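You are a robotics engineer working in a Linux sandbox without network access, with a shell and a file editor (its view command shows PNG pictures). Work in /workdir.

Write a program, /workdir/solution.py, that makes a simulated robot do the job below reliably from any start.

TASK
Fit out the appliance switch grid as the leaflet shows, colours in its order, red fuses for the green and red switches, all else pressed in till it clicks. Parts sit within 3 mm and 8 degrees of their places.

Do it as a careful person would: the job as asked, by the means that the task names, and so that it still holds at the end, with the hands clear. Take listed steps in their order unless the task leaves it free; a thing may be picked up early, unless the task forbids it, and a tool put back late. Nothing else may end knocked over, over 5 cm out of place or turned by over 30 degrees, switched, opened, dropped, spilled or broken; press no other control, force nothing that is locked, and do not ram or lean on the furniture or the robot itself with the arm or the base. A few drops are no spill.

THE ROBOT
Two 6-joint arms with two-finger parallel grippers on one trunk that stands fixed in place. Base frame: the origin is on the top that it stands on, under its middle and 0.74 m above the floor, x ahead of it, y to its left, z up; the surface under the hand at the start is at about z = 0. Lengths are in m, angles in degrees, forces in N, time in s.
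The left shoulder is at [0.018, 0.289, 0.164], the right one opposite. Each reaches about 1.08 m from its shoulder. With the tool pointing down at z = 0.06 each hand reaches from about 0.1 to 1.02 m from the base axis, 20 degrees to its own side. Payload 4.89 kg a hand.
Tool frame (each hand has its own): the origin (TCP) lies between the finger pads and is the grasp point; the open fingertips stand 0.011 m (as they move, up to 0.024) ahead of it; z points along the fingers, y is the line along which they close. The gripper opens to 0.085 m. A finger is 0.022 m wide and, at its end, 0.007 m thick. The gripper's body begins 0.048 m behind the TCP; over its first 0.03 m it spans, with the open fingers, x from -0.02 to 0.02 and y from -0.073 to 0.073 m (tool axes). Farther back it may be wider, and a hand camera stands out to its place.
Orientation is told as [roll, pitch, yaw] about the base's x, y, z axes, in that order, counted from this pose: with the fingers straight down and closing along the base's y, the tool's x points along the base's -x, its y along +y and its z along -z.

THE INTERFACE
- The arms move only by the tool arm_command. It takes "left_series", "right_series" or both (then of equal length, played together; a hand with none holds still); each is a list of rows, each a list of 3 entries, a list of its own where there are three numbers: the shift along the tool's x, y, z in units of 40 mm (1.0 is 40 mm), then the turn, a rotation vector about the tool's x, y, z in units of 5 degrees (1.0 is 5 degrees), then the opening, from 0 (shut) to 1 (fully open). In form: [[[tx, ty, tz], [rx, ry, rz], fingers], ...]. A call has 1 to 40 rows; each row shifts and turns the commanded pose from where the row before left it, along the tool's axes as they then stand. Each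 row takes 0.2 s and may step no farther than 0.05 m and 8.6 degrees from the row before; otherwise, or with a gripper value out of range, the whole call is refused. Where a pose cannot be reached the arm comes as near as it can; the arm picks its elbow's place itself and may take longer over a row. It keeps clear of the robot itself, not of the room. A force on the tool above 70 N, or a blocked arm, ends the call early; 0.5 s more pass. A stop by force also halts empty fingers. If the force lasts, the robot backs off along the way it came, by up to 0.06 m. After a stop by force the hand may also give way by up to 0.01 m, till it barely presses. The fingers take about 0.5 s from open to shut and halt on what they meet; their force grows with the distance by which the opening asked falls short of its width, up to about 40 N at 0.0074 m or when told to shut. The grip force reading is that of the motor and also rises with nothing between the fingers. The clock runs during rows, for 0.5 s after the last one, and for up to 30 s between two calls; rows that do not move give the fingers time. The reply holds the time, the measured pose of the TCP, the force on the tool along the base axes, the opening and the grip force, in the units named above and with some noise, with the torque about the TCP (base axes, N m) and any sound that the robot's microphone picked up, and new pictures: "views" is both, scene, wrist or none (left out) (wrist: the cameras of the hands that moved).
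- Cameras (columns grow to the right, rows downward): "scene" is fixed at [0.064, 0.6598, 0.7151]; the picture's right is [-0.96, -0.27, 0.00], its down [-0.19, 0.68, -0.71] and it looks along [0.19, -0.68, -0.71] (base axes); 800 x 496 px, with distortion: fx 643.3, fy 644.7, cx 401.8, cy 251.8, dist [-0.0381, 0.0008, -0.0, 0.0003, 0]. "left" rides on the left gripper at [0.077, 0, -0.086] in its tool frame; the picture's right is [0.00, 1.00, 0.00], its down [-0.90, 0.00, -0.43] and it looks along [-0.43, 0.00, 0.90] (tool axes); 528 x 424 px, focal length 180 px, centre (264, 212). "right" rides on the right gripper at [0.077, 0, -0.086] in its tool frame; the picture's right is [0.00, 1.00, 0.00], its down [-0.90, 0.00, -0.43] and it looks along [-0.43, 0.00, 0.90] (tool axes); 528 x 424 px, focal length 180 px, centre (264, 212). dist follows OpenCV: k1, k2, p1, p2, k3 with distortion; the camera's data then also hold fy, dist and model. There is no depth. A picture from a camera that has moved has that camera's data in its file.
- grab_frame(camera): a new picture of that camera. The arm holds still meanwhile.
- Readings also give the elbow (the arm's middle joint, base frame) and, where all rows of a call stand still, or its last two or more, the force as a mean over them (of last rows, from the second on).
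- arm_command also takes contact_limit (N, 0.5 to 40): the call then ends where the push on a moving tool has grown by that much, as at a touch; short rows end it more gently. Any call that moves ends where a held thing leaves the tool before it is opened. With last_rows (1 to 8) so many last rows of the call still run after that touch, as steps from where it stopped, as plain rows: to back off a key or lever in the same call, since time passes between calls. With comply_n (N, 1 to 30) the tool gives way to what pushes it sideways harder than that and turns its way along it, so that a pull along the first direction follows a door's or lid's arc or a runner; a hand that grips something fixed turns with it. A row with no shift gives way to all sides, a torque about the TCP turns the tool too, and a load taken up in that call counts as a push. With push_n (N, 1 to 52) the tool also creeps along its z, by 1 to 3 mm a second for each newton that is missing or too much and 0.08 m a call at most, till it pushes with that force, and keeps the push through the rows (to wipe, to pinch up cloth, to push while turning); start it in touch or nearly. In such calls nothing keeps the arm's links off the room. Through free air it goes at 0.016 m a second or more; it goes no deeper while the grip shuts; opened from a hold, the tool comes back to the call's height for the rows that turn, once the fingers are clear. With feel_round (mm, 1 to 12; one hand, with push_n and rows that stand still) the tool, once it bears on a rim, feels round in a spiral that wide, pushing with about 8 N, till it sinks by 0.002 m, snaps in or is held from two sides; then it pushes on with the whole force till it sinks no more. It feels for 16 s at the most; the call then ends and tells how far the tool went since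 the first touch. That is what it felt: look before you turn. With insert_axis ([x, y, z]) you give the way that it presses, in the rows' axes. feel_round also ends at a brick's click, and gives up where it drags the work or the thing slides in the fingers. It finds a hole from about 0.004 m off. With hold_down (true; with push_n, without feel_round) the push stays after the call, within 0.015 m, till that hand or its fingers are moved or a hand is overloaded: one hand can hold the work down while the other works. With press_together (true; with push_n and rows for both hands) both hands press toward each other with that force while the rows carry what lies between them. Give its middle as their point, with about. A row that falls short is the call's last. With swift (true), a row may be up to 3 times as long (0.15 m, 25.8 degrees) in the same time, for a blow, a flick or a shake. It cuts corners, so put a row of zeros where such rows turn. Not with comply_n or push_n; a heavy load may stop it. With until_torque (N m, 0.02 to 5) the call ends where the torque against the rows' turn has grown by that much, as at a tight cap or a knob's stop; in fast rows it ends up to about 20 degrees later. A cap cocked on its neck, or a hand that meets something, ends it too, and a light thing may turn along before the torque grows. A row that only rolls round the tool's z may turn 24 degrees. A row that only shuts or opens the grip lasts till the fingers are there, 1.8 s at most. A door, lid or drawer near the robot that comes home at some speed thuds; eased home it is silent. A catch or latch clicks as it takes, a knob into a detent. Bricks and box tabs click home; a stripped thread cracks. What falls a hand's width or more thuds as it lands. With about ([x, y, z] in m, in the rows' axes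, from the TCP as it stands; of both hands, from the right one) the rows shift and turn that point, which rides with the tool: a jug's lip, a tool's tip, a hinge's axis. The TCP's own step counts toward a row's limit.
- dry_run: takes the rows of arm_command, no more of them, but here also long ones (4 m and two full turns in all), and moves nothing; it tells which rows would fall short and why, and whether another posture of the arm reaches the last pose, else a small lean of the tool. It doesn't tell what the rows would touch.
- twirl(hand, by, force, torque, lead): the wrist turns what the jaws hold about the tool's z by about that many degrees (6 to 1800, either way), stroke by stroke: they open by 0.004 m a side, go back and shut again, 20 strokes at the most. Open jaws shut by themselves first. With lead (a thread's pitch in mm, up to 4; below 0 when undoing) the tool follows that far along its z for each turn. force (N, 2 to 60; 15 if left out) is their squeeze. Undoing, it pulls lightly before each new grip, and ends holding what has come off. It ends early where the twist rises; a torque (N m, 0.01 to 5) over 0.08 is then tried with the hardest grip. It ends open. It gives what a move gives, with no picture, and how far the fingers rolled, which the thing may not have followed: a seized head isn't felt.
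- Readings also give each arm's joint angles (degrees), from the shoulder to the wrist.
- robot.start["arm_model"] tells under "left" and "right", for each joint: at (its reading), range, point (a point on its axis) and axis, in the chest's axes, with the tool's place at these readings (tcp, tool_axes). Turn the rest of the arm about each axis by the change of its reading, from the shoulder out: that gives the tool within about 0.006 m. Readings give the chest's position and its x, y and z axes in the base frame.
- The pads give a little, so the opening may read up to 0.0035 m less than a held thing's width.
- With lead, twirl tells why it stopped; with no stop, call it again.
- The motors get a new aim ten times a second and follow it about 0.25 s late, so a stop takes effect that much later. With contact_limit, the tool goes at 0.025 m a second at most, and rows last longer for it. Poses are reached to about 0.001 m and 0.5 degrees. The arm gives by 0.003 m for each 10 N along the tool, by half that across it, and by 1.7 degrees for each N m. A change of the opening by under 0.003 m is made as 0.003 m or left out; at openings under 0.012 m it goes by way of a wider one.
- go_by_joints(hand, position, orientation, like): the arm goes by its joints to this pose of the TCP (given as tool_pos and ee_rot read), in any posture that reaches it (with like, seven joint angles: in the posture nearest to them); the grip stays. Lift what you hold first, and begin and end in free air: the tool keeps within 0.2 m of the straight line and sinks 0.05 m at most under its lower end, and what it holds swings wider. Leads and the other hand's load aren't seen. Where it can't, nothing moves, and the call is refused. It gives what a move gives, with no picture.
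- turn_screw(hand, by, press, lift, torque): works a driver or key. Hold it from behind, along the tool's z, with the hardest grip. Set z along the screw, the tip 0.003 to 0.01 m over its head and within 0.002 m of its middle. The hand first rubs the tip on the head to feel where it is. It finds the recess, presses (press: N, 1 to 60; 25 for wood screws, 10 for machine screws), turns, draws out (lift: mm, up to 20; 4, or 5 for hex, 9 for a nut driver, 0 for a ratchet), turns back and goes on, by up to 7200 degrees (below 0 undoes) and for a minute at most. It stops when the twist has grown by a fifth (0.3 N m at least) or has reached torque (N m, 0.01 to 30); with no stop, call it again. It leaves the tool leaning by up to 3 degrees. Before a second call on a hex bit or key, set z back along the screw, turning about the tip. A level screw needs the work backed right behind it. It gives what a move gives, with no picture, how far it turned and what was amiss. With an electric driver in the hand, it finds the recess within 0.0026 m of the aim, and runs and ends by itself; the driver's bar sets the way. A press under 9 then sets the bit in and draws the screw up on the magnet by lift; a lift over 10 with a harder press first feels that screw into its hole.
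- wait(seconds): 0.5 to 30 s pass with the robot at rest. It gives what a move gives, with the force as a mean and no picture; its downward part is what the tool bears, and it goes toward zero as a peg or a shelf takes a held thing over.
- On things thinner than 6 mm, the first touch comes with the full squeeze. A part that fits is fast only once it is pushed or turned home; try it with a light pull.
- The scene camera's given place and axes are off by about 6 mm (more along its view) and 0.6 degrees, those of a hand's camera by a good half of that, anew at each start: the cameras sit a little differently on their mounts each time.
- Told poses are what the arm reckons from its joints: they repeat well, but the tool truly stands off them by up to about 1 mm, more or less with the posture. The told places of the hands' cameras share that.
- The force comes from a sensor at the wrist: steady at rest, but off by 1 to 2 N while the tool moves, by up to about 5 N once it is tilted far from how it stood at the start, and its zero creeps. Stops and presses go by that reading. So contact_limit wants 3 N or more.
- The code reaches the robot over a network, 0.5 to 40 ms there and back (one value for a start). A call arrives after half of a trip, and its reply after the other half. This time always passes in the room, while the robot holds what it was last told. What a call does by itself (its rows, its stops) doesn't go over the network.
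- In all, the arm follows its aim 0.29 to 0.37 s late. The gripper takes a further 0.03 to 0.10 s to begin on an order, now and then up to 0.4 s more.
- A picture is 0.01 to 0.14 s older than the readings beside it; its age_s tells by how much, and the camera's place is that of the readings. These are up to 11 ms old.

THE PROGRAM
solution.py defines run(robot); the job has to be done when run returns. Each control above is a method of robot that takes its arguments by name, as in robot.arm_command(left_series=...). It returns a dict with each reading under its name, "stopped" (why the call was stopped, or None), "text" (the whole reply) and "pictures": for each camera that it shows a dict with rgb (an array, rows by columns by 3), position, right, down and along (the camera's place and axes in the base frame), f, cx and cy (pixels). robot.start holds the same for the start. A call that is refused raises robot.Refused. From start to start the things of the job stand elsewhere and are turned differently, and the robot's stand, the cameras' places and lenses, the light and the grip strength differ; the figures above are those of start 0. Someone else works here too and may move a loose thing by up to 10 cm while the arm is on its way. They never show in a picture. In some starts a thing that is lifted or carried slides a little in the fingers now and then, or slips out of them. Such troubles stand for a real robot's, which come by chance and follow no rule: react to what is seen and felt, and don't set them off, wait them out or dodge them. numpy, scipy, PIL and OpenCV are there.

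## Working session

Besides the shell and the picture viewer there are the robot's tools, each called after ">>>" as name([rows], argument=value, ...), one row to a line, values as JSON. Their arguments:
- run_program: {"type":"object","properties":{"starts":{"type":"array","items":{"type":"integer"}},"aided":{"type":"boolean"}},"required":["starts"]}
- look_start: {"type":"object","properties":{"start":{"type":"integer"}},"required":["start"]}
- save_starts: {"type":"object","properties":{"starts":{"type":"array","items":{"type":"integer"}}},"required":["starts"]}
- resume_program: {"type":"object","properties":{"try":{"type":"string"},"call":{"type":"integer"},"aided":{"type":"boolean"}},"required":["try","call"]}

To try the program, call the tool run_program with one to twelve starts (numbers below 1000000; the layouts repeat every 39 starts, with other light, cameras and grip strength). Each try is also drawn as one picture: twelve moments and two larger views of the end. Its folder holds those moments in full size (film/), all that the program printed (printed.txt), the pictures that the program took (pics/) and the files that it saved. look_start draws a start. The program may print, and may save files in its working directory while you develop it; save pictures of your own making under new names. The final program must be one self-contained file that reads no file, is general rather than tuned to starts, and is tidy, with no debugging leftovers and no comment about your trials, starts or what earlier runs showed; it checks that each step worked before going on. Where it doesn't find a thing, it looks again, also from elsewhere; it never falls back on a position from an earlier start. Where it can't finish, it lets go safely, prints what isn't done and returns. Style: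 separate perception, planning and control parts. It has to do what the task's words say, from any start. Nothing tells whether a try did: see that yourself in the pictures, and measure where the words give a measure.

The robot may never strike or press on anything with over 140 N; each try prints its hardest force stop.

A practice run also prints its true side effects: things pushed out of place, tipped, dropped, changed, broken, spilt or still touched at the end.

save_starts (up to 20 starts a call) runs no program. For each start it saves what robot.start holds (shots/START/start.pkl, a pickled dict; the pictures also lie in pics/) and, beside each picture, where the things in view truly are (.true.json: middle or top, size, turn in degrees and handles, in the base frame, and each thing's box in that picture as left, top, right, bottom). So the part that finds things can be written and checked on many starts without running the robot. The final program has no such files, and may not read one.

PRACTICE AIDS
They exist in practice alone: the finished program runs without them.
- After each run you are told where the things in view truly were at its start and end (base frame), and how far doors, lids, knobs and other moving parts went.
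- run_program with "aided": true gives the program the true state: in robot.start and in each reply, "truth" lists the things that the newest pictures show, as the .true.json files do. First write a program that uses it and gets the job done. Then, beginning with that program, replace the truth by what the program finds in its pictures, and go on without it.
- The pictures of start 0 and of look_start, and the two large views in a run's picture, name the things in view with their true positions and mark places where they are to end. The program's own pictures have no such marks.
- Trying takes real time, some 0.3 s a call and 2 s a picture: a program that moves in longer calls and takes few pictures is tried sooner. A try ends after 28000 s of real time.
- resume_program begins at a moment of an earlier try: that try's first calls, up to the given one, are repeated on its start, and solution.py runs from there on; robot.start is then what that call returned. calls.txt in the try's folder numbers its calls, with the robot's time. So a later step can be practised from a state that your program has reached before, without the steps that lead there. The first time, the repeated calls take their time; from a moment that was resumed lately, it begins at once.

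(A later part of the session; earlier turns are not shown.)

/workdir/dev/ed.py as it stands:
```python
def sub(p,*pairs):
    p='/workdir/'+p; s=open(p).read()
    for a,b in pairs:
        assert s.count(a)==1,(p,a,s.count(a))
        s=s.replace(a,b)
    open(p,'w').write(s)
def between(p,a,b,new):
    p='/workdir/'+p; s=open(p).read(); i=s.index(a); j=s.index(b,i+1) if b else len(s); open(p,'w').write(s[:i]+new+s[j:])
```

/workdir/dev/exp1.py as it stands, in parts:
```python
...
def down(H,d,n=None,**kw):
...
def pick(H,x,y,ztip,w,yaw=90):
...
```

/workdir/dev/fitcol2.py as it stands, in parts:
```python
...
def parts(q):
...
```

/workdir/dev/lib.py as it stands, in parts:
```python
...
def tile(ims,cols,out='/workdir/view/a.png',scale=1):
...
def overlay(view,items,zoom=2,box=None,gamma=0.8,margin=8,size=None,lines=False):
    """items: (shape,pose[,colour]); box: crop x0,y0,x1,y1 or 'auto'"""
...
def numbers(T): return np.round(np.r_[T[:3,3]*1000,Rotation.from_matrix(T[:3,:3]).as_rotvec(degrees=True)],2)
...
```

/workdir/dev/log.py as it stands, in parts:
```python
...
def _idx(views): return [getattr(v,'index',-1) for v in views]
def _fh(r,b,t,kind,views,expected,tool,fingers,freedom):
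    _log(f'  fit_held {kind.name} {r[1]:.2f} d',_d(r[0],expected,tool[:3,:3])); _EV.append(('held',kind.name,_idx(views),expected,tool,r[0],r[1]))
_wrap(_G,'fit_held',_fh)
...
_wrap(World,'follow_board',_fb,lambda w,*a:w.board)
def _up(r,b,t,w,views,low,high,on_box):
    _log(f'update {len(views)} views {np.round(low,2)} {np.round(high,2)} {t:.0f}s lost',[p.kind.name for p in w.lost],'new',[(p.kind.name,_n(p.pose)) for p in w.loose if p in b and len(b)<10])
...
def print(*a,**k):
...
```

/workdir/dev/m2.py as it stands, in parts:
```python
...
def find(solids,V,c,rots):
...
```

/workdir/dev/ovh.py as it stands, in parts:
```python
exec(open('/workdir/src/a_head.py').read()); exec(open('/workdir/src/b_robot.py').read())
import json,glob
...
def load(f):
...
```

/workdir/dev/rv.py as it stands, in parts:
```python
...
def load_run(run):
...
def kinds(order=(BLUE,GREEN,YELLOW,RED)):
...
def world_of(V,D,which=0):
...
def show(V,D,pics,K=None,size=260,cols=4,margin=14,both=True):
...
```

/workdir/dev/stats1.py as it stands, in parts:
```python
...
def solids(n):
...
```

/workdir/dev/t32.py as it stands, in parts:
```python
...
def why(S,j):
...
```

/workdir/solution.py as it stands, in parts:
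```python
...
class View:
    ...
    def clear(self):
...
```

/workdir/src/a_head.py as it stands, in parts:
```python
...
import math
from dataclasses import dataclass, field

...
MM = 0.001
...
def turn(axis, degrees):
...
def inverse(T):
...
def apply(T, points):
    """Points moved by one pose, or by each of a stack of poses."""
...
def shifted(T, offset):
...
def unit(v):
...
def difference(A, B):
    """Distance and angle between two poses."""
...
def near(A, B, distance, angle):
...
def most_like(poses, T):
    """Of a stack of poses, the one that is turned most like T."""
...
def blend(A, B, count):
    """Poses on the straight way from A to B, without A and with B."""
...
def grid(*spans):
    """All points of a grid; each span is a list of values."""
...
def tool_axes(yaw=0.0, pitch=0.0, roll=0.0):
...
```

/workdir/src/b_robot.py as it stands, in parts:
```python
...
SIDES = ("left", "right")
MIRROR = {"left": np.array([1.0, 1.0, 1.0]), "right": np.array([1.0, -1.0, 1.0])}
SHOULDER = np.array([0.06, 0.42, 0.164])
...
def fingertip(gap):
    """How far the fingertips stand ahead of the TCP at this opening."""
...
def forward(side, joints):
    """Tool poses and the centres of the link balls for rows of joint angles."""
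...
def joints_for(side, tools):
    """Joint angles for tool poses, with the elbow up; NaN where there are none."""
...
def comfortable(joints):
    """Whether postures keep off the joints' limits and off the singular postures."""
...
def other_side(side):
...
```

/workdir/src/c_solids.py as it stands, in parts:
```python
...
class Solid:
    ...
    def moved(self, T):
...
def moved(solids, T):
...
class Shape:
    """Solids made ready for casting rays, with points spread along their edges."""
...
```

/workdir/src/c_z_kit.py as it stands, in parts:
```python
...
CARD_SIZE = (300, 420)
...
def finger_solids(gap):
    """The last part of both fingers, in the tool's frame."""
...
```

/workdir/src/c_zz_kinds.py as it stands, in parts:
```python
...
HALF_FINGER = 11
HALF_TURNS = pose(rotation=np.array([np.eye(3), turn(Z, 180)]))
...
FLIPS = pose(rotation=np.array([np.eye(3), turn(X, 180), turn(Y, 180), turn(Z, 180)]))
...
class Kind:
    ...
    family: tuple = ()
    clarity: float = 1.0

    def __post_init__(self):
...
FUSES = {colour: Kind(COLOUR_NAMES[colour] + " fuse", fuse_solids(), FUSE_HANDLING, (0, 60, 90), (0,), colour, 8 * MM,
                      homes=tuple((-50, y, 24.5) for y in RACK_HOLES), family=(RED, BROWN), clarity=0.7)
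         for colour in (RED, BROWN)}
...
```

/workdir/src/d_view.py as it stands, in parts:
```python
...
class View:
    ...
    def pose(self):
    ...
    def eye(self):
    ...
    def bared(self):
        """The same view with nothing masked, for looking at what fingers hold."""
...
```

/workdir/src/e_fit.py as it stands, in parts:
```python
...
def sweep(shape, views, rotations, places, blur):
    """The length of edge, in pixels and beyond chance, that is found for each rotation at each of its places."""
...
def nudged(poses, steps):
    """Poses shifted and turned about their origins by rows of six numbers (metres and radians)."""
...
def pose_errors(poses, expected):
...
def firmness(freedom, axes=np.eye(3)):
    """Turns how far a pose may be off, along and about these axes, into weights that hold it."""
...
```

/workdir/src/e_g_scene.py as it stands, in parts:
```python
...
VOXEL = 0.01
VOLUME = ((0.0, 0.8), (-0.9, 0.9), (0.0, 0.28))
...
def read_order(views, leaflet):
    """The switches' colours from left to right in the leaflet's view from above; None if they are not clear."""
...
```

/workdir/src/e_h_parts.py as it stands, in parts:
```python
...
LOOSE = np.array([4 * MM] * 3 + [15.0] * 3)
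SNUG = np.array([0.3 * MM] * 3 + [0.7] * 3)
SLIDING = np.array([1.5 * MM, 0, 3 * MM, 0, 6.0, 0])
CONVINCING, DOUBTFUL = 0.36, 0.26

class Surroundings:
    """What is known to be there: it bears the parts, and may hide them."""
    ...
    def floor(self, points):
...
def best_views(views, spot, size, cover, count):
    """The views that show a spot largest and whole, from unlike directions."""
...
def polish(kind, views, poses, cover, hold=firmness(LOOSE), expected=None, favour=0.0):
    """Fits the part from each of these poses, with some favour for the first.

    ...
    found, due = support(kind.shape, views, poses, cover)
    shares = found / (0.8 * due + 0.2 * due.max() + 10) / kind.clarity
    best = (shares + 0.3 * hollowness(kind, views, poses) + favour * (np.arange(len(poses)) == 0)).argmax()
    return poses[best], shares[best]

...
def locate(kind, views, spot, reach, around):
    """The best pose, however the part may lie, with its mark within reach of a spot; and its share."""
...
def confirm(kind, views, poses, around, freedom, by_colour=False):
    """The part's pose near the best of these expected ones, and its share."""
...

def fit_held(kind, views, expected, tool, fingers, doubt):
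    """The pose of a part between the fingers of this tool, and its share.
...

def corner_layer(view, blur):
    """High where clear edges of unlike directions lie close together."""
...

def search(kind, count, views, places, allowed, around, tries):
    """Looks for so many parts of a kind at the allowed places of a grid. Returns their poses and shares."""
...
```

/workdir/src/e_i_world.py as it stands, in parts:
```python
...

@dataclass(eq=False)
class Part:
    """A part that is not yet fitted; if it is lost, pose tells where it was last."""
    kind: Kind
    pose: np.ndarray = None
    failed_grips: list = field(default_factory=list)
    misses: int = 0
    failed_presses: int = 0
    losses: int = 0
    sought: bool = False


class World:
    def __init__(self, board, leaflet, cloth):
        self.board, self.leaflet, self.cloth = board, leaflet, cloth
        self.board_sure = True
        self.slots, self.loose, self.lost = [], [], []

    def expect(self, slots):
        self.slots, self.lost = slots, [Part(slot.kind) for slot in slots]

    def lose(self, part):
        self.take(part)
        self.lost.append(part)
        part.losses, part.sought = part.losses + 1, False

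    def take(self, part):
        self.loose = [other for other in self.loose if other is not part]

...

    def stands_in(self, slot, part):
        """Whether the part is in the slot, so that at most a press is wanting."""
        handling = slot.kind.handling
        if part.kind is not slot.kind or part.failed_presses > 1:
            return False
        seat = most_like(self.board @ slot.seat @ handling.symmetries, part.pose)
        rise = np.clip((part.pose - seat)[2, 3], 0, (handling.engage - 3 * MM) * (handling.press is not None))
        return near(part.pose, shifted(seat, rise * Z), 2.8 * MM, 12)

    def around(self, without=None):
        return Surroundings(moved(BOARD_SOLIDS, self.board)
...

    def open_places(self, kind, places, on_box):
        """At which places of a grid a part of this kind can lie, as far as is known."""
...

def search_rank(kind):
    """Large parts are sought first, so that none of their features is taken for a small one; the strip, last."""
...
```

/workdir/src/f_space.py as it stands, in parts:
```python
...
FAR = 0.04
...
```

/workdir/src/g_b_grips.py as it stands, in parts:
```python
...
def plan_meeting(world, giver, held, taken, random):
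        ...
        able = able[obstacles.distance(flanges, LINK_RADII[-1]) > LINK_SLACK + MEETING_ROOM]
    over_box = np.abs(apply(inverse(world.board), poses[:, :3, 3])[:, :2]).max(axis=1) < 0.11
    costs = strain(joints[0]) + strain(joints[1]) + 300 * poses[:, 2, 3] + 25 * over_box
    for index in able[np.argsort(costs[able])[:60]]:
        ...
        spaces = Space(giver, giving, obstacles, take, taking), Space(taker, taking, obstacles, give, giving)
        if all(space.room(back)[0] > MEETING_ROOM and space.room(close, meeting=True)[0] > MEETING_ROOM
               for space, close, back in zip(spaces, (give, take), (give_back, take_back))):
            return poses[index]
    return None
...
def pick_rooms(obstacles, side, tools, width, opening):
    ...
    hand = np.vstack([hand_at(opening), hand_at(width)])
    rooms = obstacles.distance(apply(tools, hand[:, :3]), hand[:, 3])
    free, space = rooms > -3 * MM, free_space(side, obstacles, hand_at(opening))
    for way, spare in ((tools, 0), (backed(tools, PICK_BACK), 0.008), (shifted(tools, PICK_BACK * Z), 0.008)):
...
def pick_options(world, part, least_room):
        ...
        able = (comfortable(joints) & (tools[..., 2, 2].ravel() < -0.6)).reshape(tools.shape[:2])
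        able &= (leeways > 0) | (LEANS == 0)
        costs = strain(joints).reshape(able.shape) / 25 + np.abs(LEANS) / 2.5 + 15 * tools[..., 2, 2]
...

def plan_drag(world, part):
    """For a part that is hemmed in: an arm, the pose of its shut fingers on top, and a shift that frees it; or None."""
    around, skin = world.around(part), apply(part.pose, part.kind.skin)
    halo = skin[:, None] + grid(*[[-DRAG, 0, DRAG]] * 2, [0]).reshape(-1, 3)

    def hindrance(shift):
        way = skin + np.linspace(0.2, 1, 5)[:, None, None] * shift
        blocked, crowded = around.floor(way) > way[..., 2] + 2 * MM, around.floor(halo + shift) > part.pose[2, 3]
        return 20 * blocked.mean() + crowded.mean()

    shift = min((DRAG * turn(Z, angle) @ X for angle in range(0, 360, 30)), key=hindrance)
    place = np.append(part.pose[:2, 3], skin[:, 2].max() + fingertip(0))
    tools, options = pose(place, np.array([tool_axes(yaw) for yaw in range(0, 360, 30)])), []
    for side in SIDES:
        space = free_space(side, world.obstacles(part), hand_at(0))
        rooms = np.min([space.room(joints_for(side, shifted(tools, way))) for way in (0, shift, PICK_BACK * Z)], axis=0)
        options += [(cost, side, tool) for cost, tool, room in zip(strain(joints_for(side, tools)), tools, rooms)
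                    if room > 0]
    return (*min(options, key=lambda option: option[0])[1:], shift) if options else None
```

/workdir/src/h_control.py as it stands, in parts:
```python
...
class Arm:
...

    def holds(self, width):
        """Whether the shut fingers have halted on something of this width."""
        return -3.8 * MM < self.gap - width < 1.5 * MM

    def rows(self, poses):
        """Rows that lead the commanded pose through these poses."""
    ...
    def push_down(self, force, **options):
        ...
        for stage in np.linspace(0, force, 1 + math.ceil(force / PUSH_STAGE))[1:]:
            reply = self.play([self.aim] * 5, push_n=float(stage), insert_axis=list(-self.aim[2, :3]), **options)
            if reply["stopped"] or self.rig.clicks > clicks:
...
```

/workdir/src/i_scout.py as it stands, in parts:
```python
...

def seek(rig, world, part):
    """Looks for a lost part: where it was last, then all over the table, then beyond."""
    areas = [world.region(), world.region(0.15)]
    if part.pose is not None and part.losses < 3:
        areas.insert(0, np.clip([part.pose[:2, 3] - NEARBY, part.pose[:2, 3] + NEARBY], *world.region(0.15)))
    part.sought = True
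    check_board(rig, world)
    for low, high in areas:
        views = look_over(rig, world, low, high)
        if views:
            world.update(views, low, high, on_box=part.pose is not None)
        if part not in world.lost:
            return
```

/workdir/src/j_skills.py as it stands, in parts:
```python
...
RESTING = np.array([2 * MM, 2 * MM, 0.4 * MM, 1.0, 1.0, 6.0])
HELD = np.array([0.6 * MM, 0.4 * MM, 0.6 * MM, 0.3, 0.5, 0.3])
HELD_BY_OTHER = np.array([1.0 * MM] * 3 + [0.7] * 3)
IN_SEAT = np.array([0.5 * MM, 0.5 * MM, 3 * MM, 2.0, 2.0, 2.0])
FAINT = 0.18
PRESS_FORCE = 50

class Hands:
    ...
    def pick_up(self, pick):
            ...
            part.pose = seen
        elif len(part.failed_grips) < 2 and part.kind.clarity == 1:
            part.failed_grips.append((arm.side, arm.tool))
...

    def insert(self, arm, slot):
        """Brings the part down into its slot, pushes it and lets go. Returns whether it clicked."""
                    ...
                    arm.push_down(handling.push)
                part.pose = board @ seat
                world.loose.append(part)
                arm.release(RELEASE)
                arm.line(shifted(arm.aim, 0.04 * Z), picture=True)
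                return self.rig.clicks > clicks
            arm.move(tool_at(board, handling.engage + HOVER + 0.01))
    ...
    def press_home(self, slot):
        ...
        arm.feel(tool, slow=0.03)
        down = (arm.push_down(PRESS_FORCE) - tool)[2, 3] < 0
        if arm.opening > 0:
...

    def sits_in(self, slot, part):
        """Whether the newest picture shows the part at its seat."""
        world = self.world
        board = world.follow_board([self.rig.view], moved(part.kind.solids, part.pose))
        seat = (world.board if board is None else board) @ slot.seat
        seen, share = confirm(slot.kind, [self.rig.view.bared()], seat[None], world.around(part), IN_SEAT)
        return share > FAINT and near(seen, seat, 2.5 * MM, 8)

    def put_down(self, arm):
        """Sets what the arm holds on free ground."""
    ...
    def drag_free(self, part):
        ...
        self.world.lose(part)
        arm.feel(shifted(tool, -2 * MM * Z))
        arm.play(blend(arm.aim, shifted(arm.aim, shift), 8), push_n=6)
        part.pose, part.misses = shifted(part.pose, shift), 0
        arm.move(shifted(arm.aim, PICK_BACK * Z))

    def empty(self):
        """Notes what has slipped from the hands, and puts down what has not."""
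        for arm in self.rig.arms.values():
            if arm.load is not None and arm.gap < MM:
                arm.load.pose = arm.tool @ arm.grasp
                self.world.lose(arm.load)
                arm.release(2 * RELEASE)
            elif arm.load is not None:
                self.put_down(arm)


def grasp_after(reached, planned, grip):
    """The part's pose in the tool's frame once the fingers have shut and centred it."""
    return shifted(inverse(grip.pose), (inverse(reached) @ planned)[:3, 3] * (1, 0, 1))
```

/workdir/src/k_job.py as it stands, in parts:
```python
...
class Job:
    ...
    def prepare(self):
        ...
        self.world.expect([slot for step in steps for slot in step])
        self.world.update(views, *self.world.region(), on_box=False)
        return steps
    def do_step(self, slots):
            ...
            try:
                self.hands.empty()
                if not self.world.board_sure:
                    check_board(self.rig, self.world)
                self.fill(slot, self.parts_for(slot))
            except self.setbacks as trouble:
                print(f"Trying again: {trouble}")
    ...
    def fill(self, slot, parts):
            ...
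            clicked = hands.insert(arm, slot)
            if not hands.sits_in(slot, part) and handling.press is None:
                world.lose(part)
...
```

```bash
cd /workdir/dev && python - <<'E'
from ed import *
# ---- parts
between('src/e_h_parts.py','def fit_held','def corner_layer','''def fit_held(kind, view, expected, tool, fingers, doubt):
    """The pose of a part between the fingers of this tool, and its share.

    It is taken to be within doubt of the expected pose, unless the view shows clearly that it has slid."""
    views, cover, axes = [view.bared()], Shape(fingers, 1.0), tool[:3, :3]
    blur = np.append(unit(expected[:3, 3] - view.eye), np.zeros(3)) * RANGE_ERROR

    def fitted(starts, freedom):
        """The fit, its share, and the pose that is left once the view's error of range is taken out."""
        spread = np.linalg.inv(firmness(freedom, axes))
        hold = np.linalg.inv(spread + np.outer(blur, blur))
        T, share = polish(kind, views, starts, cover, hold, expected, favour=0.03)
        return T, share, nudged(expected, spread @ hold @ pose_errors(T, expected))

    slides = np.arange(-10, 11, 1.5) * MM
    offsets = grid(slides, [0.0], slides).reshape(-1, 3)
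    rotations = np.array([turn(axes[:, 1], angle) @ expected[:3, :3] for angle in range(-32, 33, 8)])
    places = expected[:3, 3] + offsets @ axes.T
    scores = sweep(kind.shape, views, rotations, places, 1.0)
    scores -= np.abs(scores).max() * 10 * np.linalg.norm(offsets, axis=1)
    turns = np.argsort(-scores.max(axis=1))[:4]
    starts = np.vstack([expected[None], pose(places[scores[turns].argmax(axis=1)], rotations[turns])])
    stayed, slid = fitted(starts[:1], doubt), fitted(starts, doubt + SLIDING)
    T, share, held = slid if slid[1] > (1.2 + 0.02 * difference(slid[0], expected)[1]) * stayed[1] + 0.03 else stayed
    flipped = polish(kind, views, T @ FLIPS, cover, firmness(SNUG), favour=0.07)[0]
    return most_like(most_like(held @ FLIPS, flipped) @ kind.handling.symmetries, expected), share


''')
sub('src/e_h_parts.py',("CONVINCING, DOUBTFUL = 0.36, 0.26","RANGE_ERROR = 3 * MM\nCONVINCING, DOUBTFUL, FAINT = 0.36, 0.26, 0.18"))
between('src/e_h_parts.py','def search(',None,'''def search(kind, count, views, places, allowed, around, hints, credit):
    """The poses of up to so many parts of a kind: near the hinted stacks of poses, or at allowed places of a grid.

    credit: gives what a find's share counts for."""
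    promise, finds = promise_map(kind, views, places, around) * allowed, {}

    def note(T, share):
        if share > DOUBTFUL and allowed.flat[np.linalg.norm((places - T[:3, 3])[..., :2], axis=-1).argmin()]:
            share = credit(T, share)
            rivals = [key for key, other in finds.items() if footprint(kind.skin, other, T[:3, 3], kind.half.min() / 2)]
            if share > max([DOUBTFUL] + rivals):
                for rival in rivals:
                    del finds[rival]
                finds[share] = T
                promise[footprint(kind.skin, T, places, 2 * MM) & (share > CONVINCING)] = 0

    for poses in hints:
        note(*confirm(kind, views, poses, around, LOOSE, by_colour=True))
        note(*locate(kind, views, apply(poses[0], kind.mark), kind.reach, around))
    for _ in range(10 + 3 * count):
        if promise.max() < 0.002 or sum(share > CONVINCING for share in finds) >= count:
            break
        spot = places[np.unravel_index(promise.argmax(), promise.shape)]
        promise[np.linalg.norm(places - spot, axis=-1) < 0.9 * kind.reach] = 0
        T, share = locate(kind, views, spot + (around.floor(spot) + kind.half[2]) * Z, kind.reach, around)
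        if share > FAINT and np.linalg.norm((apply(T, kind.mark) - spot)[:2]) > 0.7 * kind.reach:
            T, share = max((T, share), locate(kind, views, apply(T, kind.mark), kind.reach, around),
                           key=lambda find: find[1])
        note(T, share)
    return [finds[share] for share in sorted(finds, reverse=True)[:count]]
''')
# ---- world
sub('src/e_i_world.py',("    losses: int = 0\n",""),
("""        self.slots, self.loose, self.lost = [], [], []
""","""        self.slots, self.loose, self.lost = [], [], []
        self.outset, self.blanks = None, []
"""),
("""    def lose(self, part):
        self.take(part)
        self.lost.append(part)
        part.losses, part.sought = part.losses + 1, False
""","""    def lose(self, part):
        self.take(part)
        self.lost.append(part)
        part.sought = False
"""),
("""class World:
    def __init__""",'''@dataclass
class Outset:
    """The first views of the table, and where they showed the board and the parts."""
    views: list
    board: np.ndarray
    things: list


class World:
    """blanks: places where a part seemed to be, and a closer look or the fingers found none."""

    def __init__'''))
between('src/e_i_world.py','    def stands_in','    def around','''    def stands_in(self, slot, part):
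        """Whether the part is in the slot, so that at most a press is wanting."""
        handling = slot.kind.handling
        if part.kind is not slot.kind or part.failed_presses > 1:
            return False
        seat = most_like(self.board @ slot.seat @ handling.symmetries, part.pose)
        rise = np.clip((part.pose - seat)[2, 3], 0, handling.engage - 4.5 * MM)
        return near(part.pose, shifted(seat, rise * Z), 2.8 * MM, 12)

''')
between('src/e_i_world.py','    def open_places','def search_rank','''    def over_box(self, points):
        return np.abs(apply(inverse(self.board), points)[..., :2]).max(axis=-1) < 0.078

    def open_places(self, kind, places):
        """At which places of a grid a part of this kind can lie, as far as is known."""
        voxels = np.moveaxis((places + 0.02 * Z - np.array(VOLUME)[:, 0]) / VOXEL, -1, 0)
        free = ndimage.map_coordinates(self.cloth, voxels, order=1, mode="nearest") > 8 * MM
        card = apply(inverse(self.leaflet), places)
        free &= (card[..., 0] < 0) | (np.abs(card[..., 1]) > CARD_SIZE[1] * MM / 2)
        for side in SIDES:
            free &= np.linalg.norm((places - SHOULDER * MIRROR[side])[..., :2], axis=-1) > 0.085
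        if self.outset is None:
            free &= ~self.over_box(places)
        margin = 2 * MM + 0.5 * kind.half.min() * (not kind.mark.any())
        for part in self.loose:
            free &= ~footprint(part.kind.skin, part.pose, places, margin)
        for solid in self.around().solids:
            if solid.material == kind.material and kind.family:
                free &= ~footprint(solid.rims.reshape(-1, 3), np.eye(4), places, 3 * MM)
        return free

    def update(self, views, low, high, wary):
        """Checks the loose parts between two corners against fresh views, and seeks the lost ones there.

        wary: whether to distrust what the first views showed as well, though no such part was there."""
        def inside(part):
            return part.pose is not None and np.all((part.pose[:2, 3] > low) & (part.pose[:2, 3] < high))

        for part in list(filter(inside, self.loose)):
            T, share = confirm(part.kind, views, part.pose[None], self.around(part), LOOSE)
            part.pose = T if share > CONVINCING else part.pose
            if share <= CONVINCING:
                self.lose(part)
        places = grid(*(np.arange(a, b, 3 * MM) for a, b in zip(low, high)), [0.0])[:, :, 0]
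        for part in list(self.lost):
            self._seek_at_homes(part.kind, views)
        for kind in sorted(dict.fromkeys(part.kind for part in self.lost), key=search_rank):
            lost = [part for part in self.lost if part.kind is kind]
            hints = [self._likely_poses(part) for part in lost if inside(part)]
            credit = functools.partial(self._credit, kind, wary and all(part.pose is not None for part in lost))
            for T in search(kind, len(lost), views, places, self.open_places(kind, places), self.around(), hints, credit):
                self._take_in(kind, T)
        self.outset = self.outset or Outset(views, self.board, self.things())

    def _likely_poses(self, part):
        """Where the part was last, and how it would stand in the open slots near there."""
        seats = [self.board @ slot.seat for slot in self.slots if slot.kind is part.kind and not slot.done]
        return np.array([part.pose] + [shifted(seat, rise * Z) for seat in seats for rise in (0, part.kind.handling.engage / 2)
                                       if np.linalg.norm((seat - part.pose)[:2, 3]) < 0.03])

    def _credit(self, kind, wary, T, share):
        """What the share of a find counts for; the box, its shadows and what is fitted in it mimic small parts."""
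        def at_a_part(things, reach):
            return any(other is kind and difference(P, T)[0] < reach for other, P in things)

        if at_a_part(self.things(), kind.half.min()):
            return 0.0
        if wary and not at_a_part(self.outset.things, 0.012):
            poses = np.array([T, self.outset.board @ inverse(self.board) @ T])
            before = confirm(kind, self.outset.views, poses, Surroundings(moved(BOARD_SOLIDS, self.outset.board)), SNUG)
            share -= max(before[1] - 0.12, 0.05 * self.over_box(T[:3, 3]))
        return share * 0.8 ** sum(np.linalg.norm(blank - T[:3, 3]) < 0.01 for blank in self.blanks)

    def _seek_at_homes(self, kind, views):
        for home in (self.board @ pose(np.array(home) * MM) for home in kind.homes):
            if all(np.linalg.norm((part.pose - home)[:3, 3]) > 0.01 for part in self.loose):
                T, share = confirm(kind, views, home @ HALF_TURNS, self.around(), SNUG, by_colour=True)
                if self._credit(kind, False, T, share) > (DOUBTFUL if kind.family else CONVINCING):
                    return self._take_in(kind, T)

    def _take_in(self, kind, T):
        def distance(part):
            return 1.0 if part.pose is None else difference(part.pose, T)[0]

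        part = min((part for part in self.lost if part.kind is kind), key=distance)
        if distance(part) > 0.02:
            part.failed_grips, part.misses = [], 0
        part.pose = T
        self.lost.remove(part)
        self.loose.append(part)


''')
between('src/i_scout.py','def seek',None,'''def seek(rig, world, part):
    """Looks for a lost part: where it was last, then all over the table, then beyond."""
    areas = [(*world.region(), True), (*world.region(0.15), False)]
    if part.pose is not None:
        areas.insert(0, (*np.clip([part.pose[:2, 3] - NEARBY, part.pose[:2, 3] + NEARBY], *world.region(0.15)), True))
    part.sought = True
    check_board(rig, world)
    for low, high, wary in areas:
        views = look_over(rig, world, low, high)
        if views:
            world.update(views, low, high, wary)
        if part not in world.lost:
            return
    world.blanks.clear()
''')
sub('src/k_job.py',("*self.world.region(), on_box=False)","*self.world.region(), wary=False)"))
sub('src/g_b_grips.py',("""    over_box = np.abs(apply(inverse(world.board), poses[:, :3, 3])[:, :2]).max(axis=1) < 0.11
""",""),("25 * over_box","25 * world.over_box(poses[:, :3, 3], 0.03)"))
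sub('src/e_i_world.py',("def over_box(self, points):","def over_box(self, points, margin=0.0):"),("< 0.078\n","< 0.078 + margin\n"))
E
```

```text
(no output)
```

```bash
cd /workdir/dev && python - <<'E'
from ed import *
sub('src/c_zz_kinds.py',("""    family: the colours that such parts come in; clarity: how well its edges show.\"\"\"""",
"""    family: the colours that such parts come in; slim: whether it is too thin to be judged from one picture.\"\"\""""),
("    clarity: float = 1.0\n","    slim: bool = False\n"),("clarity=0.7","slim=True"))
sub('src/e_h_parts.py',("/ kind.clarity\n","/ (0.7 if kind.slim else 1)\n"))
sub('src/e_i_world.py',("""    def take(self, part):
""",'''    def miss(self, part, side, tool, blank):
        """Notes that this tool pose did not get the part; blank: whether nothing seemed to be there."""
        part.failed_grips.append((side, tool))
        if blank:
            self.blanks.append(part.pose[:3, 3])
        self.lose(part)

    def take(self, part):
'''))
sub('src/h_control.py',("""    def holds(self, width):
        \"\"\"Whether the shut fingers have halted on something of this width.\"\"\"
        return -3.8 * MM < self.gap - width < 1.5 * MM
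""","""    def holds(self, width, excess=1.5 * MM):
        \"\"\"Whether the shut fingers have halted on something of this width.\"\"\"
        return -3.8 * MM < self.gap - width < excess
"""))
sub('src/j_skills.py',("FAINT = 0.18\n","ASKEW = 4 * MM\n"),("HELD = np.array([0.6 * MM, 0.4 * MM, 0.6 * MM,","HELD = np.array([0.6 * MM, 0.8 * MM, 0.6 * MM,"),
("IN_SEAT = np.array([0.5 * MM, 0.5 * MM, 3 * MM,","IN_SEAT = np.array([0.7 * MM, 0.7 * MM, 1.5 * MM,"))
between('src/j_skills.py',"        elif len(part.failed_grips) < 2","    def insert",'''        elif len(part.failed_grips) < 2 and not part.kind.slim:
            world.miss(part, arm.side, arm.tool, blank=True)
            raise Trouble(f"the {part.kind.name} is not where it was")
        tool = part.pose @ pick.reach
        arm.line(backed(tool, PICK_BACK - 0.02))
        if not (self._pinch(arm, tool, pick.leeway) and arm.holds(pick.grip.width, ASKEW)):
            part.misses += 1
            world.miss(part, arm.side, tool, blank=arm.gap < MM)
            arm.set_gap(pick.opening)
            arm.line(backed(tool, PICK_BACK))
            raise Trouble(f"the fingers did not get the {part.kind.name}")
        world.take(part)
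        arm.load, arm.width, arm.grasp = part, pick.grip.width, grasp_after(arm.tool, tool, pick.grip)
        arm.move(shifted(arm.aim, PICK_BACK * Z), step=0.012, picture=True)
        self.measure_grasp(arm)
        return arm

    def _pinch(self, arm, tool, leeway):
        """Feels its way to a tool pose and shuts the fingers, unless it is stopped short by more than the leeway."""
        left = arm.feel(tool)
        if left > max(leeway, 3 * MM):
            return False
        if left > 1.5 * MM:
            arm.line(backed(arm.aim, 1.2 * MM))
        arm.set_gap(0)
        return True

    def measure_grasp(self, arm):
        """Checks the grip, and finds in the newest picture how the part sits between the fingers."""
        kind, own = arm.load.kind, self.rig.view.side == arm.side
        if not arm.holds(arm.width):
            raise Trouble(f"the {kind.name} is out of the grip")
        if not (own and kind.slim):
            seen, share = fit_held(kind, self.rig.view, arm.tool @ arm.grasp, arm.tool, arm.fingers(),
                                   HELD if own else HELD_BY_OTHER)
            if share > FAINT:
                arm.grasp = inverse(arm.tool) @ seen

    def hand_over(self, giver, slot):
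        """Returns the other arm, holding the part by its top."""
        taker = self.rig.arms[other_side(giver.side)]
        for _ in range(3):
            plan = plan_handover(self.world, slot, giver.side, giver.grip(), -0.5 * MM, self.rig.random)
            if plan is None:
                break
            with contextlib.suppress(NoWay):
                if self._pass(giver, taker, *plan):
                    return taker
        raise Trouble(f"the other hand cannot take the {slot.kind.name}")

    def _pass(self, giver, taker, grip, meeting):
        """Holds the part out at the meeting place. Returns whether the other hand has taken it by this grip."""
        opening = grip.width + 2 * FINGER_ROOMS[0]
        self.go(giver, meeting @ giver.grip().pose, picture=True)
        self.measure_grasp(giver)
        taker.set_gap(opening)
        self.go(taker, backed(giver.tool @ giver.grasp @ grip.pose, HANDOVER_BACK), picture=True, park=False)
        self.measure_grasp(giver)
        if hands_apart(giver.grip(), [grip])[0] < -MM:
            return False
        tool = giver.tool @ giver.grasp @ grip.pose
        taker.line(backed(tool, HANDOVER_BACK - 0.015))
        if not (self._pinch(taker, tool, 0) and taker.holds(grip.width)):
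            taker.set_gap(opening)
            taker.line(backed(tool, HANDOVER_BACK))
            return False
        taker.load, taker.width, taker.grasp = giver.load, grip.width, grasp_after(taker.tool, tool, grip)
        giver.release(2 * RELEASE)
        giver.move(backed(giver.aim, HANDOVER_BACK))
        return True

''')
sub('src/j_skills.py',("""                part.pose = board @ seat
                world.loose.append(part)
                arm.release(RELEASE)
                arm.line(shifted(arm.aim, 0.04 * Z), picture=True)
""","""                part.pose = shifted(board @ seat, max(height(), 0) * Z)
                world.loose.append(part)
                arm.release(RELEASE)
                arm.line(shifted(arm.aim, 0.04 * Z), picture=True)
                world.follow_board([self.rig.view], moved(part.kind.solids, part.pose))
"""),
("down = (arm.push_down(PRESS_FORCE) - tool)[2, 3] < 0","down = -2.3 * MM < (arm.push_down(PRESS_FORCE) - tool)[2, 3] < 0"))
between('src/j_skills.py',"    def sits_in","    def put_down",'''    def sits_in(self, slot, part):
        """Whether the newest picture shows the part standing in the slot."""
        seen, share = confirm(part.kind, [self.rig.view.bared()], part.pose[None], self.world.around(part), IN_SEAT)
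        return share > FAINT and self.world.stands_in(slot, replace(part, pose=seen))

''')
between('src/j_skills.py',"    def empty","def grasp_after",'''    def empty(self):
        """Notes what has slipped from the hands, and puts down what has not."""
        for arm in (arm for arm in self.rig.arms.values() if arm.load is not None):
            arm.set_gap(0)
            if arm.gap > 2 * MM:
                self.put_down(arm)
            else:
                arm.load.pose = arm.tool @ arm.grasp
                self.world.lose(arm.load)
                arm.release(2 * RELEASE)


''')
sub('src/a_head.py',("import dataclass, field","import dataclass, field, replace"))
sub('src/k_job.py',("if not hands.sits_in(slot, part) and handling.press is None:","if not clicked and not hands.sits_in(slot, part):"),
("""                self.hands.empty()
                if not self.world.board_sure:
                    check_board(self.rig, self.world)
""","""                if not self.world.board_sure:
                    check_board(self.rig, self.world)
                self.hands.empty()
"""))
sub('dev/log.py',("def _fh(r,b,t,kind,views,expected,tool,fingers,freedom):\n","def _fh(r,b,t,kind,view,expected,tool,fingers,freedom):\n    views=[view]\n"),("low,high,on_box","low,high,wary"))
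E
cat > t35.py <<'E'
from rv import *
for run in sys.argv[1:]:
    V,D=load_run(run); K=kinds(read_order(V[:60],[e for e in D['events'] if e[0]=='update'][0][6]['leaflet'])); rows={}
    for e in D['events']:
        if e[0]!='held': continue
        v=V[e[2][-1]]; tool=e[4]; side=min(SIDES,key=lambda s:np.linalg.norm(forward(s,v.log['joints'][s])[0][0][:3,3]-tool[:3,3]))
        k=K[e[1]]
        if k.slim and side==v.side: continue
        T,s=fit_held(k,v,e[3],tool,moved(finger_solids(v.log['gaps'][side]),tool),HELD if side==v.side else HELD_BY_OTHER)
        f=lambda T:np.r_[pose_errors(T,e[3])[:3]@tool[:3,:3]*1000,np.degrees(pose_errors(T,e[3])[3:]@tool[:3,:3])]
        a,b=f(T),f(e[5]); rows.setdefault((e[1].split()[-1],side==v.side),[]).append(np.r_[a,b])
        if np.abs(a[:3]).max()>1.6 or np.abs(a[3:]).max()>2.5: print(run[-3:],e[2],e[1],'own' if side==v.side else 'other',f'{s:.2f}',a.round(1),f'old {e[6]:.2f}',b.round(1))
    for k,r in rows.items(): print('   ',k,len(r),np.sqrt(np.mean(np.square(r),0)).round(1))
E
(python t35.py 020_start120 020_start121  > /tmp/a.txt 2>&1 &  python t35.py 020_start123 020_start122  > /tmp/b.txt 2>&1; wait; cat /tmp/a.txt /tmp/b.txt)
```

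```text
120 [61] yellow switch other 0.43 [  1.9  -0.3   1.5  -0.  -13.6  -0.1] old 0.40 [  0.2  -0.3  -0.2   0.1 -10.7  -0.1]
120 [62] yellow switch own 0.61 [ 1.5 -0.3  2.2  0.   9.2 -0. ] old 0.61 [ 1.6 -0.2  2.  -0.   9.3 -0. ]
120 [336] fuse cap own 0.55 [-1.   0.1  1.   0.   4.3  0. ] old 0.42 [-1.  -0.1  1.   0.   4.2  0. ]
120 [354] fuse cap other 0.51 [ 0.2  0.3 -2.   0.  -3.2  0. ] old 0.45 [ 0.2  0.3 -2.   0.  -3.2  0. ]
    ('switch', True) 16 [0.5 0.4 0.6 0.  2.3 0.  0.5 0.3 0.6 0.  2.3 0. ]
    ('switch', False) 4 [1.  0.4 1.  0.  6.8 0.1 0.2 0.4 0.8 0.  5.4 0.1]
    ('holder', True) 19 [0.3 0.5 0.2 0.  0.1 0.  0.6 0.4 0.7 0.  1.  0. ]
    ('holder', False) 4 [0.1 0.4 0.2 0.2 0.1 0.  0.2 0.4 0.3 0.2 0.2 0. ]
    ('plate', True) 6 [0.1 0.4 0.1 0.  0.2 0.  0.2 0.4 0.2 0.  0.1 0.1]
    ('fuse', False) 2 [0.2 0.3 0.4 0.  0.  0.  0.1 0.3 0.6 0.  0.3 0. ]
    ('cap', True) 14 [0.4 0.3 0.5 0.  1.2 0.  0.6 0.1 0.7 0.  1.8 0. ]
    ('cap', False) 1 [0.2 0.3 2.  0.  3.2 0.  0.2 0.3 2.  0.  3.2 0. ]
    ('strip', True) 3 [0.2 0.1 0.1 0.  0.1 0.1 0.2 0.1 0.2 0.  0.1 0.1]
121 [53] green switch other 0.56 [ 1.2 -0.5 -2.3 -0.   0.4 -0. ] old 0.57 [ 1.3 -0.5 -2.3 -0.1  0.4 -0. ]
121 [60] yellow switch other 0.50 [-1.4  0.1 -2.8 -0.  -0.4  0.1] old 0.52 [-1.6  0.1 -2.9 -0.  -0.5  0.1]
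121 [67] red switch other 0.48 [ 1.4 -1.  -2.9  0.   0.1 -0.2] old 0.51 [ 1.5 -1.1 -3.   0.   0.2 -0.2]
121 [91] fuse holder other 0.49 [ 0.5 -0.6 -5.4  0.1 -2.3 -0. ] old 0.48 [ 1.  -0.6 -5.5  0.1 -2.2 -0. ]
121 [128] fuse cap own 0.38 [ 0.1  0.6  1.3 -0.  -3.5  0. ] old 0.24 [ 0.1 -0.1  0.1 -0.  -0.  -0. ]
121 [133] fuse cap own 0.37 [ 0.2  0.7  2.3  0.  -1.8 -0. ] old 0.28 [ 0.2  0.1  2.2 -0.  -1.7  0. ]
121 [138] fuse cap own 0.34 [ 0.2  0.5  2.4  0.  -1.1 -0. ] old 0.24 [ 0.1  0.2  2.2 -0.  -0.2 -0. ]
    ('switch', True) 15 [0.7 0.5 0.5 0.  0.1 0.  0.5 0.4 1.6 0.  0.7 0. ]
    ('switch', False) 3 [1.4 0.7 2.7 0.  0.3 0.1 1.5 0.7 2.8 0.  0.4 0.1]
    ('holder', True) 14 [0.3 0.6 0.3 0.  0.1 0.  0.7 0.4 1.7 0.  1.3 0. ]
    ('holder', False) 2 [0.4 1.  3.8 0.1 1.7 0.1 0.7 1.  3.9 0.  1.6 0.1]
    ('plate', True) 6 [0.5 0.5 0.4 0.  0.3 0.1 0.4 0.5 0.7 0.  0.3 0.1]
    ('cap', True) 12 [0.2 0.3 1.  0.  1.2 0.  0.2 0.1 1.  0.  1.1 0. ]
    ('strip', True) 4 [0.7 0.3 0.4 0.  0.  0.  0.7 0.3 0.6 0.  0.1 0. ]
    ('strip', False) 1 [0.3 0.4 0.2 0.  0.1 0.  0.3 0.6 0.3 0.1 0.1 0.1]
123 [80] fuse holder other 0.56 [-0.5  0.3 -1.9  0.   0.1 -0.1] old 0.57 [ 1.3  0.3 -3.1  0.   1.6 -0.1]
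    ('switch', True) 16 [0.2 0.4 0.2 0.  0.2 0.  0.5 0.3 0.5 0.  0.4 0. ]
    ('switch', False) 4 [0.3 0.3 0.9 0.1 0.1 0.1 0.3 0.3 1.  0.1 0.1 0.1]
    ('holder', True) 16 [0.2 0.3 0.2 0.  0.1 0.  0.9 0.1 1.  0.  3.2 0. ]
    ('holder', False) 4 [0.5 0.7 1.3 0.2 0.1 0.1 0.8 0.8 1.8 0.2 0.8 0.1]
    ('plate', True) 6 [0.2 0.3 0.1 0.  0.1 0.1 0.4 0.3 0.3 0.  0.1 0.1]
    ('fuse', False) 2 [0.5 0.1 0.4 0.  0.  0.  0.5 0.1 0.4 0.  0.  0. ]
122 [100] fuse holder own 0.61 [-0.4  0.   0.1 -0.  -4.2 -0. ] old 0.61 [-0.6  0.   0.2 -0.  -4.1 -0. ]
    ('switch', True) 17 [0.3 0.6 0.2 0.  0.2 0.  0.4 0.4 0.5 0.  0.7 0. ]
    ('switch', False) 4 [0.3 0.6 0.5 0.1 0.3 0.  0.3 0.6 0.6 0.1 0.3 0. ]
    ('holder', True) 16 [0.4 0.6 0.2 0.  1.1 0.  0.7 0.4 0.8 0.  1.3 0. ]
    ('holder', False) 4 [0.3 0.7 1.  0.1 0.1 0.1 0.4 0.8 1.  0.1 0.2 0.1]
    ('plate', True) 6 [0.2 0.5 0.1 0.  0.1 0.1 0.2 0.5 0.2 0.  0.1 0.1]
    ('cap', True) 12 [0.2 0.4 0.2 0.  0.  0.  0.5 0.1 0.7 0.  1.3 0. ]
    ('strip', True) 4 [0.5 0.6 0.3 0.  0.1 0.1 0.5 0.5 0.3 0.  0.1 0.1]
    ('strip', False) 1 [0.9 0.4 0.8 0.1 0.7 0.1 1.  0.4 0.8 0.1 0.8 0.1]
```

```bash
cd /workdir/dev && python - <<'E'
from ed import *
between('src/g_b_grips.py','def plan_drag',None,'''def plan_drag(world, part):
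    """For a part that is hemmed in: an arm, the pose of its shut fingers on top, and a shift that frees it; or None."""
    around, obstacles, skin = world.around(part), world.obstacles(part), apply(part.pose, part.kind.skin)
    top = np.append(part.pose[:2, 3], skin[:, 2].max())
    halo = skin[:, None] + grid(*[[-DRAG, 0, DRAG]] * 2, [0]).reshape(-1, 3)
    stands = np.array([SHOULDER * MIRROR[side] for side in SIDES] + [-0.03 * X])

    def hindrance(shift):
        way = skin + np.linspace(0.1, 1, 10)[:, None, None] * shift
        blocked, crowded = around.floor(way) > way[..., 2] + 2 * MM, around.floor(halo + shift) > part.pose[2, 3]
        headroom = obstacles.distance((top + shift + FAR * Z)[None], 0.0)
        to_robot = np.linalg.norm((top + shift - stands)[:, :2], axis=1).min()
        return 20 * blocked.mean() + crowded.mean() - 10 * (headroom + min(to_robot, 0.18)) + np.linalg.norm(shift)

    shifts = [length * turn(Z, angle) @ X for angle in range(0, 360, 30) for length in (DRAG, 2 * DRAG)]
    axes = np.array([tool_axes(yaw, pitch) for yaw in range(0, 360, 15) for pitch in (0, 20, -20, 35, -35)])
    tips = fingertip(0) * Z - np.outer(np.sign(axes[:, 2, 0].round(3)), HALF_FINGER * MM * X)
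    tools = pose(top - (axes @ tips[..., None])[..., 0], axes)
    for shift in sorted(shifts, key=hindrance)[:4]:
        options = []
        for side in SIDES:
            space, ways = free_space(side, obstacles, hand_at(0)), (0, shift, PICK_BACK * Z, shift + PICK_BACK * Z)
            rooms = np.min([space.room(joints_for(side, shifted(tools, way))) for way in ways], axis=0)
            costs = strain(joints_for(side, tools)) + 500 * axes[:, 2, 2] - 5 * np.minimum(rooms / MM, 8)
            options += [(cost, side, tool) for cost, tool, room in zip(costs, tools, rooms) if room > 0]
        if options:
            return (*min(options, key=lambda option: option[0])[1:], shift)
    return None
''')
sub('src/g_b_grips.py',
("""    rooms = obstacles.distance(apply(tools, hand[:, :3]), hand[:, 3])
    free, space""","""    rooms = np.zeros(len(tools))
    for balls in (hand[hand[:, 3] <= MM], hand):
        free = rooms > -3 * MM
        rooms[free] = obstacles.distance(apply(tools[free], balls[:, :3]), balls[:, 3])
    free, space"""),
("able &= (leeways > 0) | (LEANS == 0)","able &= (leeways > 0) & (not part.kind.solids[0].round) | (LEANS == 0)"),
("""        if all(space.room(back)[0] > MEETING_ROOM and space.room(close, meeting=True)[0] > MEETING_ROOM
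               for space, close, back in zip(spaces, (give, take), (give_back, take_back))):
""","""        if (all(space.room(back)[0] > MEETING_ROOM and space.room(close, meeting=True)[0] > MEETING_ROOM
                for space, close, back in zip(spaces, (give, take), (give_back, take_back)))
                and free_space(giver, obstacles, giving).room(give)[0] > MEETING_ROOM):
"""))
sub('src/j_skills.py',("""        arm.feel(shifted(tool, -2 * MM * Z))
        arm.play(blend(arm.aim, shifted(arm.aim, shift), 8), push_n=6)
""","""        arm.feel(shifted(tool, -6 * MM * Z), slow=0.016)
        arm.play(blend(arm.aim, shifted(arm.aim, shift), 12), push_n=6, insert_axis=arm.down())
"""))
sub('src/h_control.py',("insert_axis=list(-self.aim[2, :3])","insert_axis=self.down()"),
("    def rows(self, poses):",'''    def down(self):
        """The downward direction in the tool's axes."""
        return list(-self.aim[2, :3])

    def rows(self, poses):'''))
E
cat > t36.py <<'E'
from rv import *
V,D=load_run('020_start125'); W,K=world_of(V,D); p=[p for p in W.loose if 'yellow' in p.kind.name][0]; slot=[s for s in W.slots if s.kind is p.kind][0]; rnd=np.random.default_rng(0)
for k in range(4):
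    t=time.time(); r=plan_pick(W,p,slot,rnd); print(numbers(p.pose),r and (r.side,r.merit),time.time()-t)
    if r: break
    t=time.time(); d=plan_drag(W,p); print('drag',d and (d[0],numbers(d[1]),np.degrees(np.arccos(-d[1][2,2])),d[2]*1000,joints_for(d[0],d[1])),time.time()-t)
    if not d: break
    p.pose=shifted(p.pose,d[2])
E
python t36.py
```

```text
[ 172.94  379.03   25.84   -7.24 -118.8   127.35] None 6.727135181427002
drag None 0.7536091804504395
```

```bash
cd /workdir/dev && cat > t37.py <<'E'
from t32 import *
V,D=load_run('020_start125'); W,K=world_of(V,D); part=[p for p in W.loose if 'yellow' in p.kind.name][0]
skin=apply(part.pose,part.kind.skin); top=np.append(part.pose[:2,3],skin[:,2].max()); print(top,skin.min(0),skin.max(0))
axes = np.array([tool_axes(yaw, pitch) for yaw in range(0, 360, 15) for pitch in (0, 20, -20, 35, -35,50,-50)])
tips = fingertip(0) * Z - np.outer(np.sign(axes[:, 2, 0].round(3)), HALF_FINGER * MM * X)
tools = pose(top - (axes @ tips[..., None])[..., 0], axes)
for side in SIDES:
  for way in (0,0.07*Z):
    j=joints_for(side,shifted(tools,way)); c=comfortable(j); print(side,len(j),c.sum())
    if c.any():
        S=free_space(side,W.obstacles(part),hand_at(0)); w=why(S,j[c]); m=np.min([v for k,v in w.items() if k!='comf'],0)
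        for i in np.argsort(-m)[:4]: print(j[c][i].round(),f'tilt {np.degrees(np.arccos(-tools[c][i,2,2])):.0f}',{k:round(v[i]*1000) for k,v in w.items() if k!='comf'})
ims=[overlay(v,[(part.kind.shape,part.pose)],box=(0,0,528,424),zoom=1.2) for v in best_views(V[:50],top,0.02,W.around().cover(top),2)]; tile(ims,2)
E
python t37.py
```

```text
[0.1729 0.379  0.0393] [0.1523 0.3567 0.0128] [0.1927 0.4034 0.0393]
left 168 56
[ 27. -11. 151. 102. 125. 144.] tilt 50 {'hand_own': -3, 'hand_body': 201, 'wrist_own': 46, 'links_body': 155, 'links_oh': 402, 'hand_obs': 19, 'links_obs': 28}
[ 27. -11. 151. 102. 125. -36.] tilt 50 {'hand_own': -3, 'hand_body': 219, 'wrist_own': 46, 'links_body': 155, 'links_oh': 402, 'hand_obs': 28, 'links_obs': 28}
[ -8.  -5. 144.  91. 108. 165.] tilt 50 {'hand_own': -4, 'hand_body': 279, 'wrist_own': 55, 'links_body': 149, 'links_oh': 340, 'hand_obs': 18, 'links_obs': 28}
[ -8.  -5. 144.  91. 108. -15.] tilt 50 {'hand_own': -4, 'hand_body': 279, 'wrist_own': 55, 'links_body': 149, 'links_oh': 340, 'hand_obs': 28, 'links_obs': 28}
left 168 68
[ 27. -22. 144.  83. 125. 144.] tilt 50 {'hand_own': 13, 'hand_body': 216, 'wrist_own': 46, 'links_body': 155, 'links_oh': 374, 'hand_obs': 40, 'links_obs': 28}
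[ 18. -19. 141.  81. 121. 150.] tilt 50 {'hand_own': 12, 'hand_body': 247, 'wrist_own': 55, 'links_body': 147, 'links_oh': 395, 'hand_obs': 40, 'links_obs': 28}
[ 10. -17. 139.  78. 116. 156.] tilt 50 {'hand_own': 12, 'hand_body': 267, 'wrist_own': 59, 'links_body': 143, 'links_oh': 375, 'hand_obs': 40, 'links_obs': 28}
[ 10. -17. 139.  78. 116. -24.] tilt 50 {'hand_own': 12, 'hand_body': 267, 'wrist_own': 59, 'links_body': 143, 'links_oh': 375, 'hand_obs': 40, 'links_obs': 28}
right 168 123
[ 63.  45.  97. 184.  59. -30.] tilt 50 {'hand_own': 124, 'hand_body': -3, 'wrist_own': 248, 'links_body': 46, 'links_oh': 173, 'hand_obs': 19, 'links_obs': 28}
[ 63.  45.  97. 184.  59. 150.] tilt 50 {'hand_own': 129, 'hand_body': -3, 'wrist_own': 248, 'links_body': 46, 'links_oh': 173, 'hand_obs': 28, 'links_obs': 28}
[58. 54. 60. 96. 43. 65.] tilt 50 {'hand_own': 160, 'hand_body': -4, 'wrist_own': 237, 'links_body': 68, 'links_oh': 164, 'hand_obs': 28, 'links_obs': 28}
[  58.   54.   60.   96.   43. -115.] tilt 50 {'hand_own': 168, 'hand_body': -4, 'wrist_own': 237, 'links_body': 68, 'links_oh': 164, 'hand_obs': 18, 'links_obs': 28}
right 168 118
[ 63.  38.  97. 176.  59. -30.] tilt 50 {'hand_own': 124, 'hand_body': 13, 'wrist_own': 257, 'links_body': 51, 'links_oh': 167, 'hand_obs': 40, 'links_obs': 28}
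[ 63.  38.  97. 176.  59. 150.] tilt 50 {'hand_own': 129, 'hand_body': 13, 'wrist_own': 257, 'links_body': 51, 'links_oh': 167, 'hand_obs': 40, 'links_obs': 28}
[58. 50. 57. 88. 43. 65.] tilt 50 {'hand_own': 160, 'hand_body': 13, 'wrist_own': 237, 'links_body': 74, 'links_oh': 170, 'hand_obs': 40, 'links_obs': 28}
[  58.   50.   57.   88.   43. -115.] tilt 50 {'hand_own': 168, 'hand_body': 13, 'wrist_own': 237, 'links_body': 74, 'links_oh': 170, 'hand_obs': 40, 'links_obs': 28}
```

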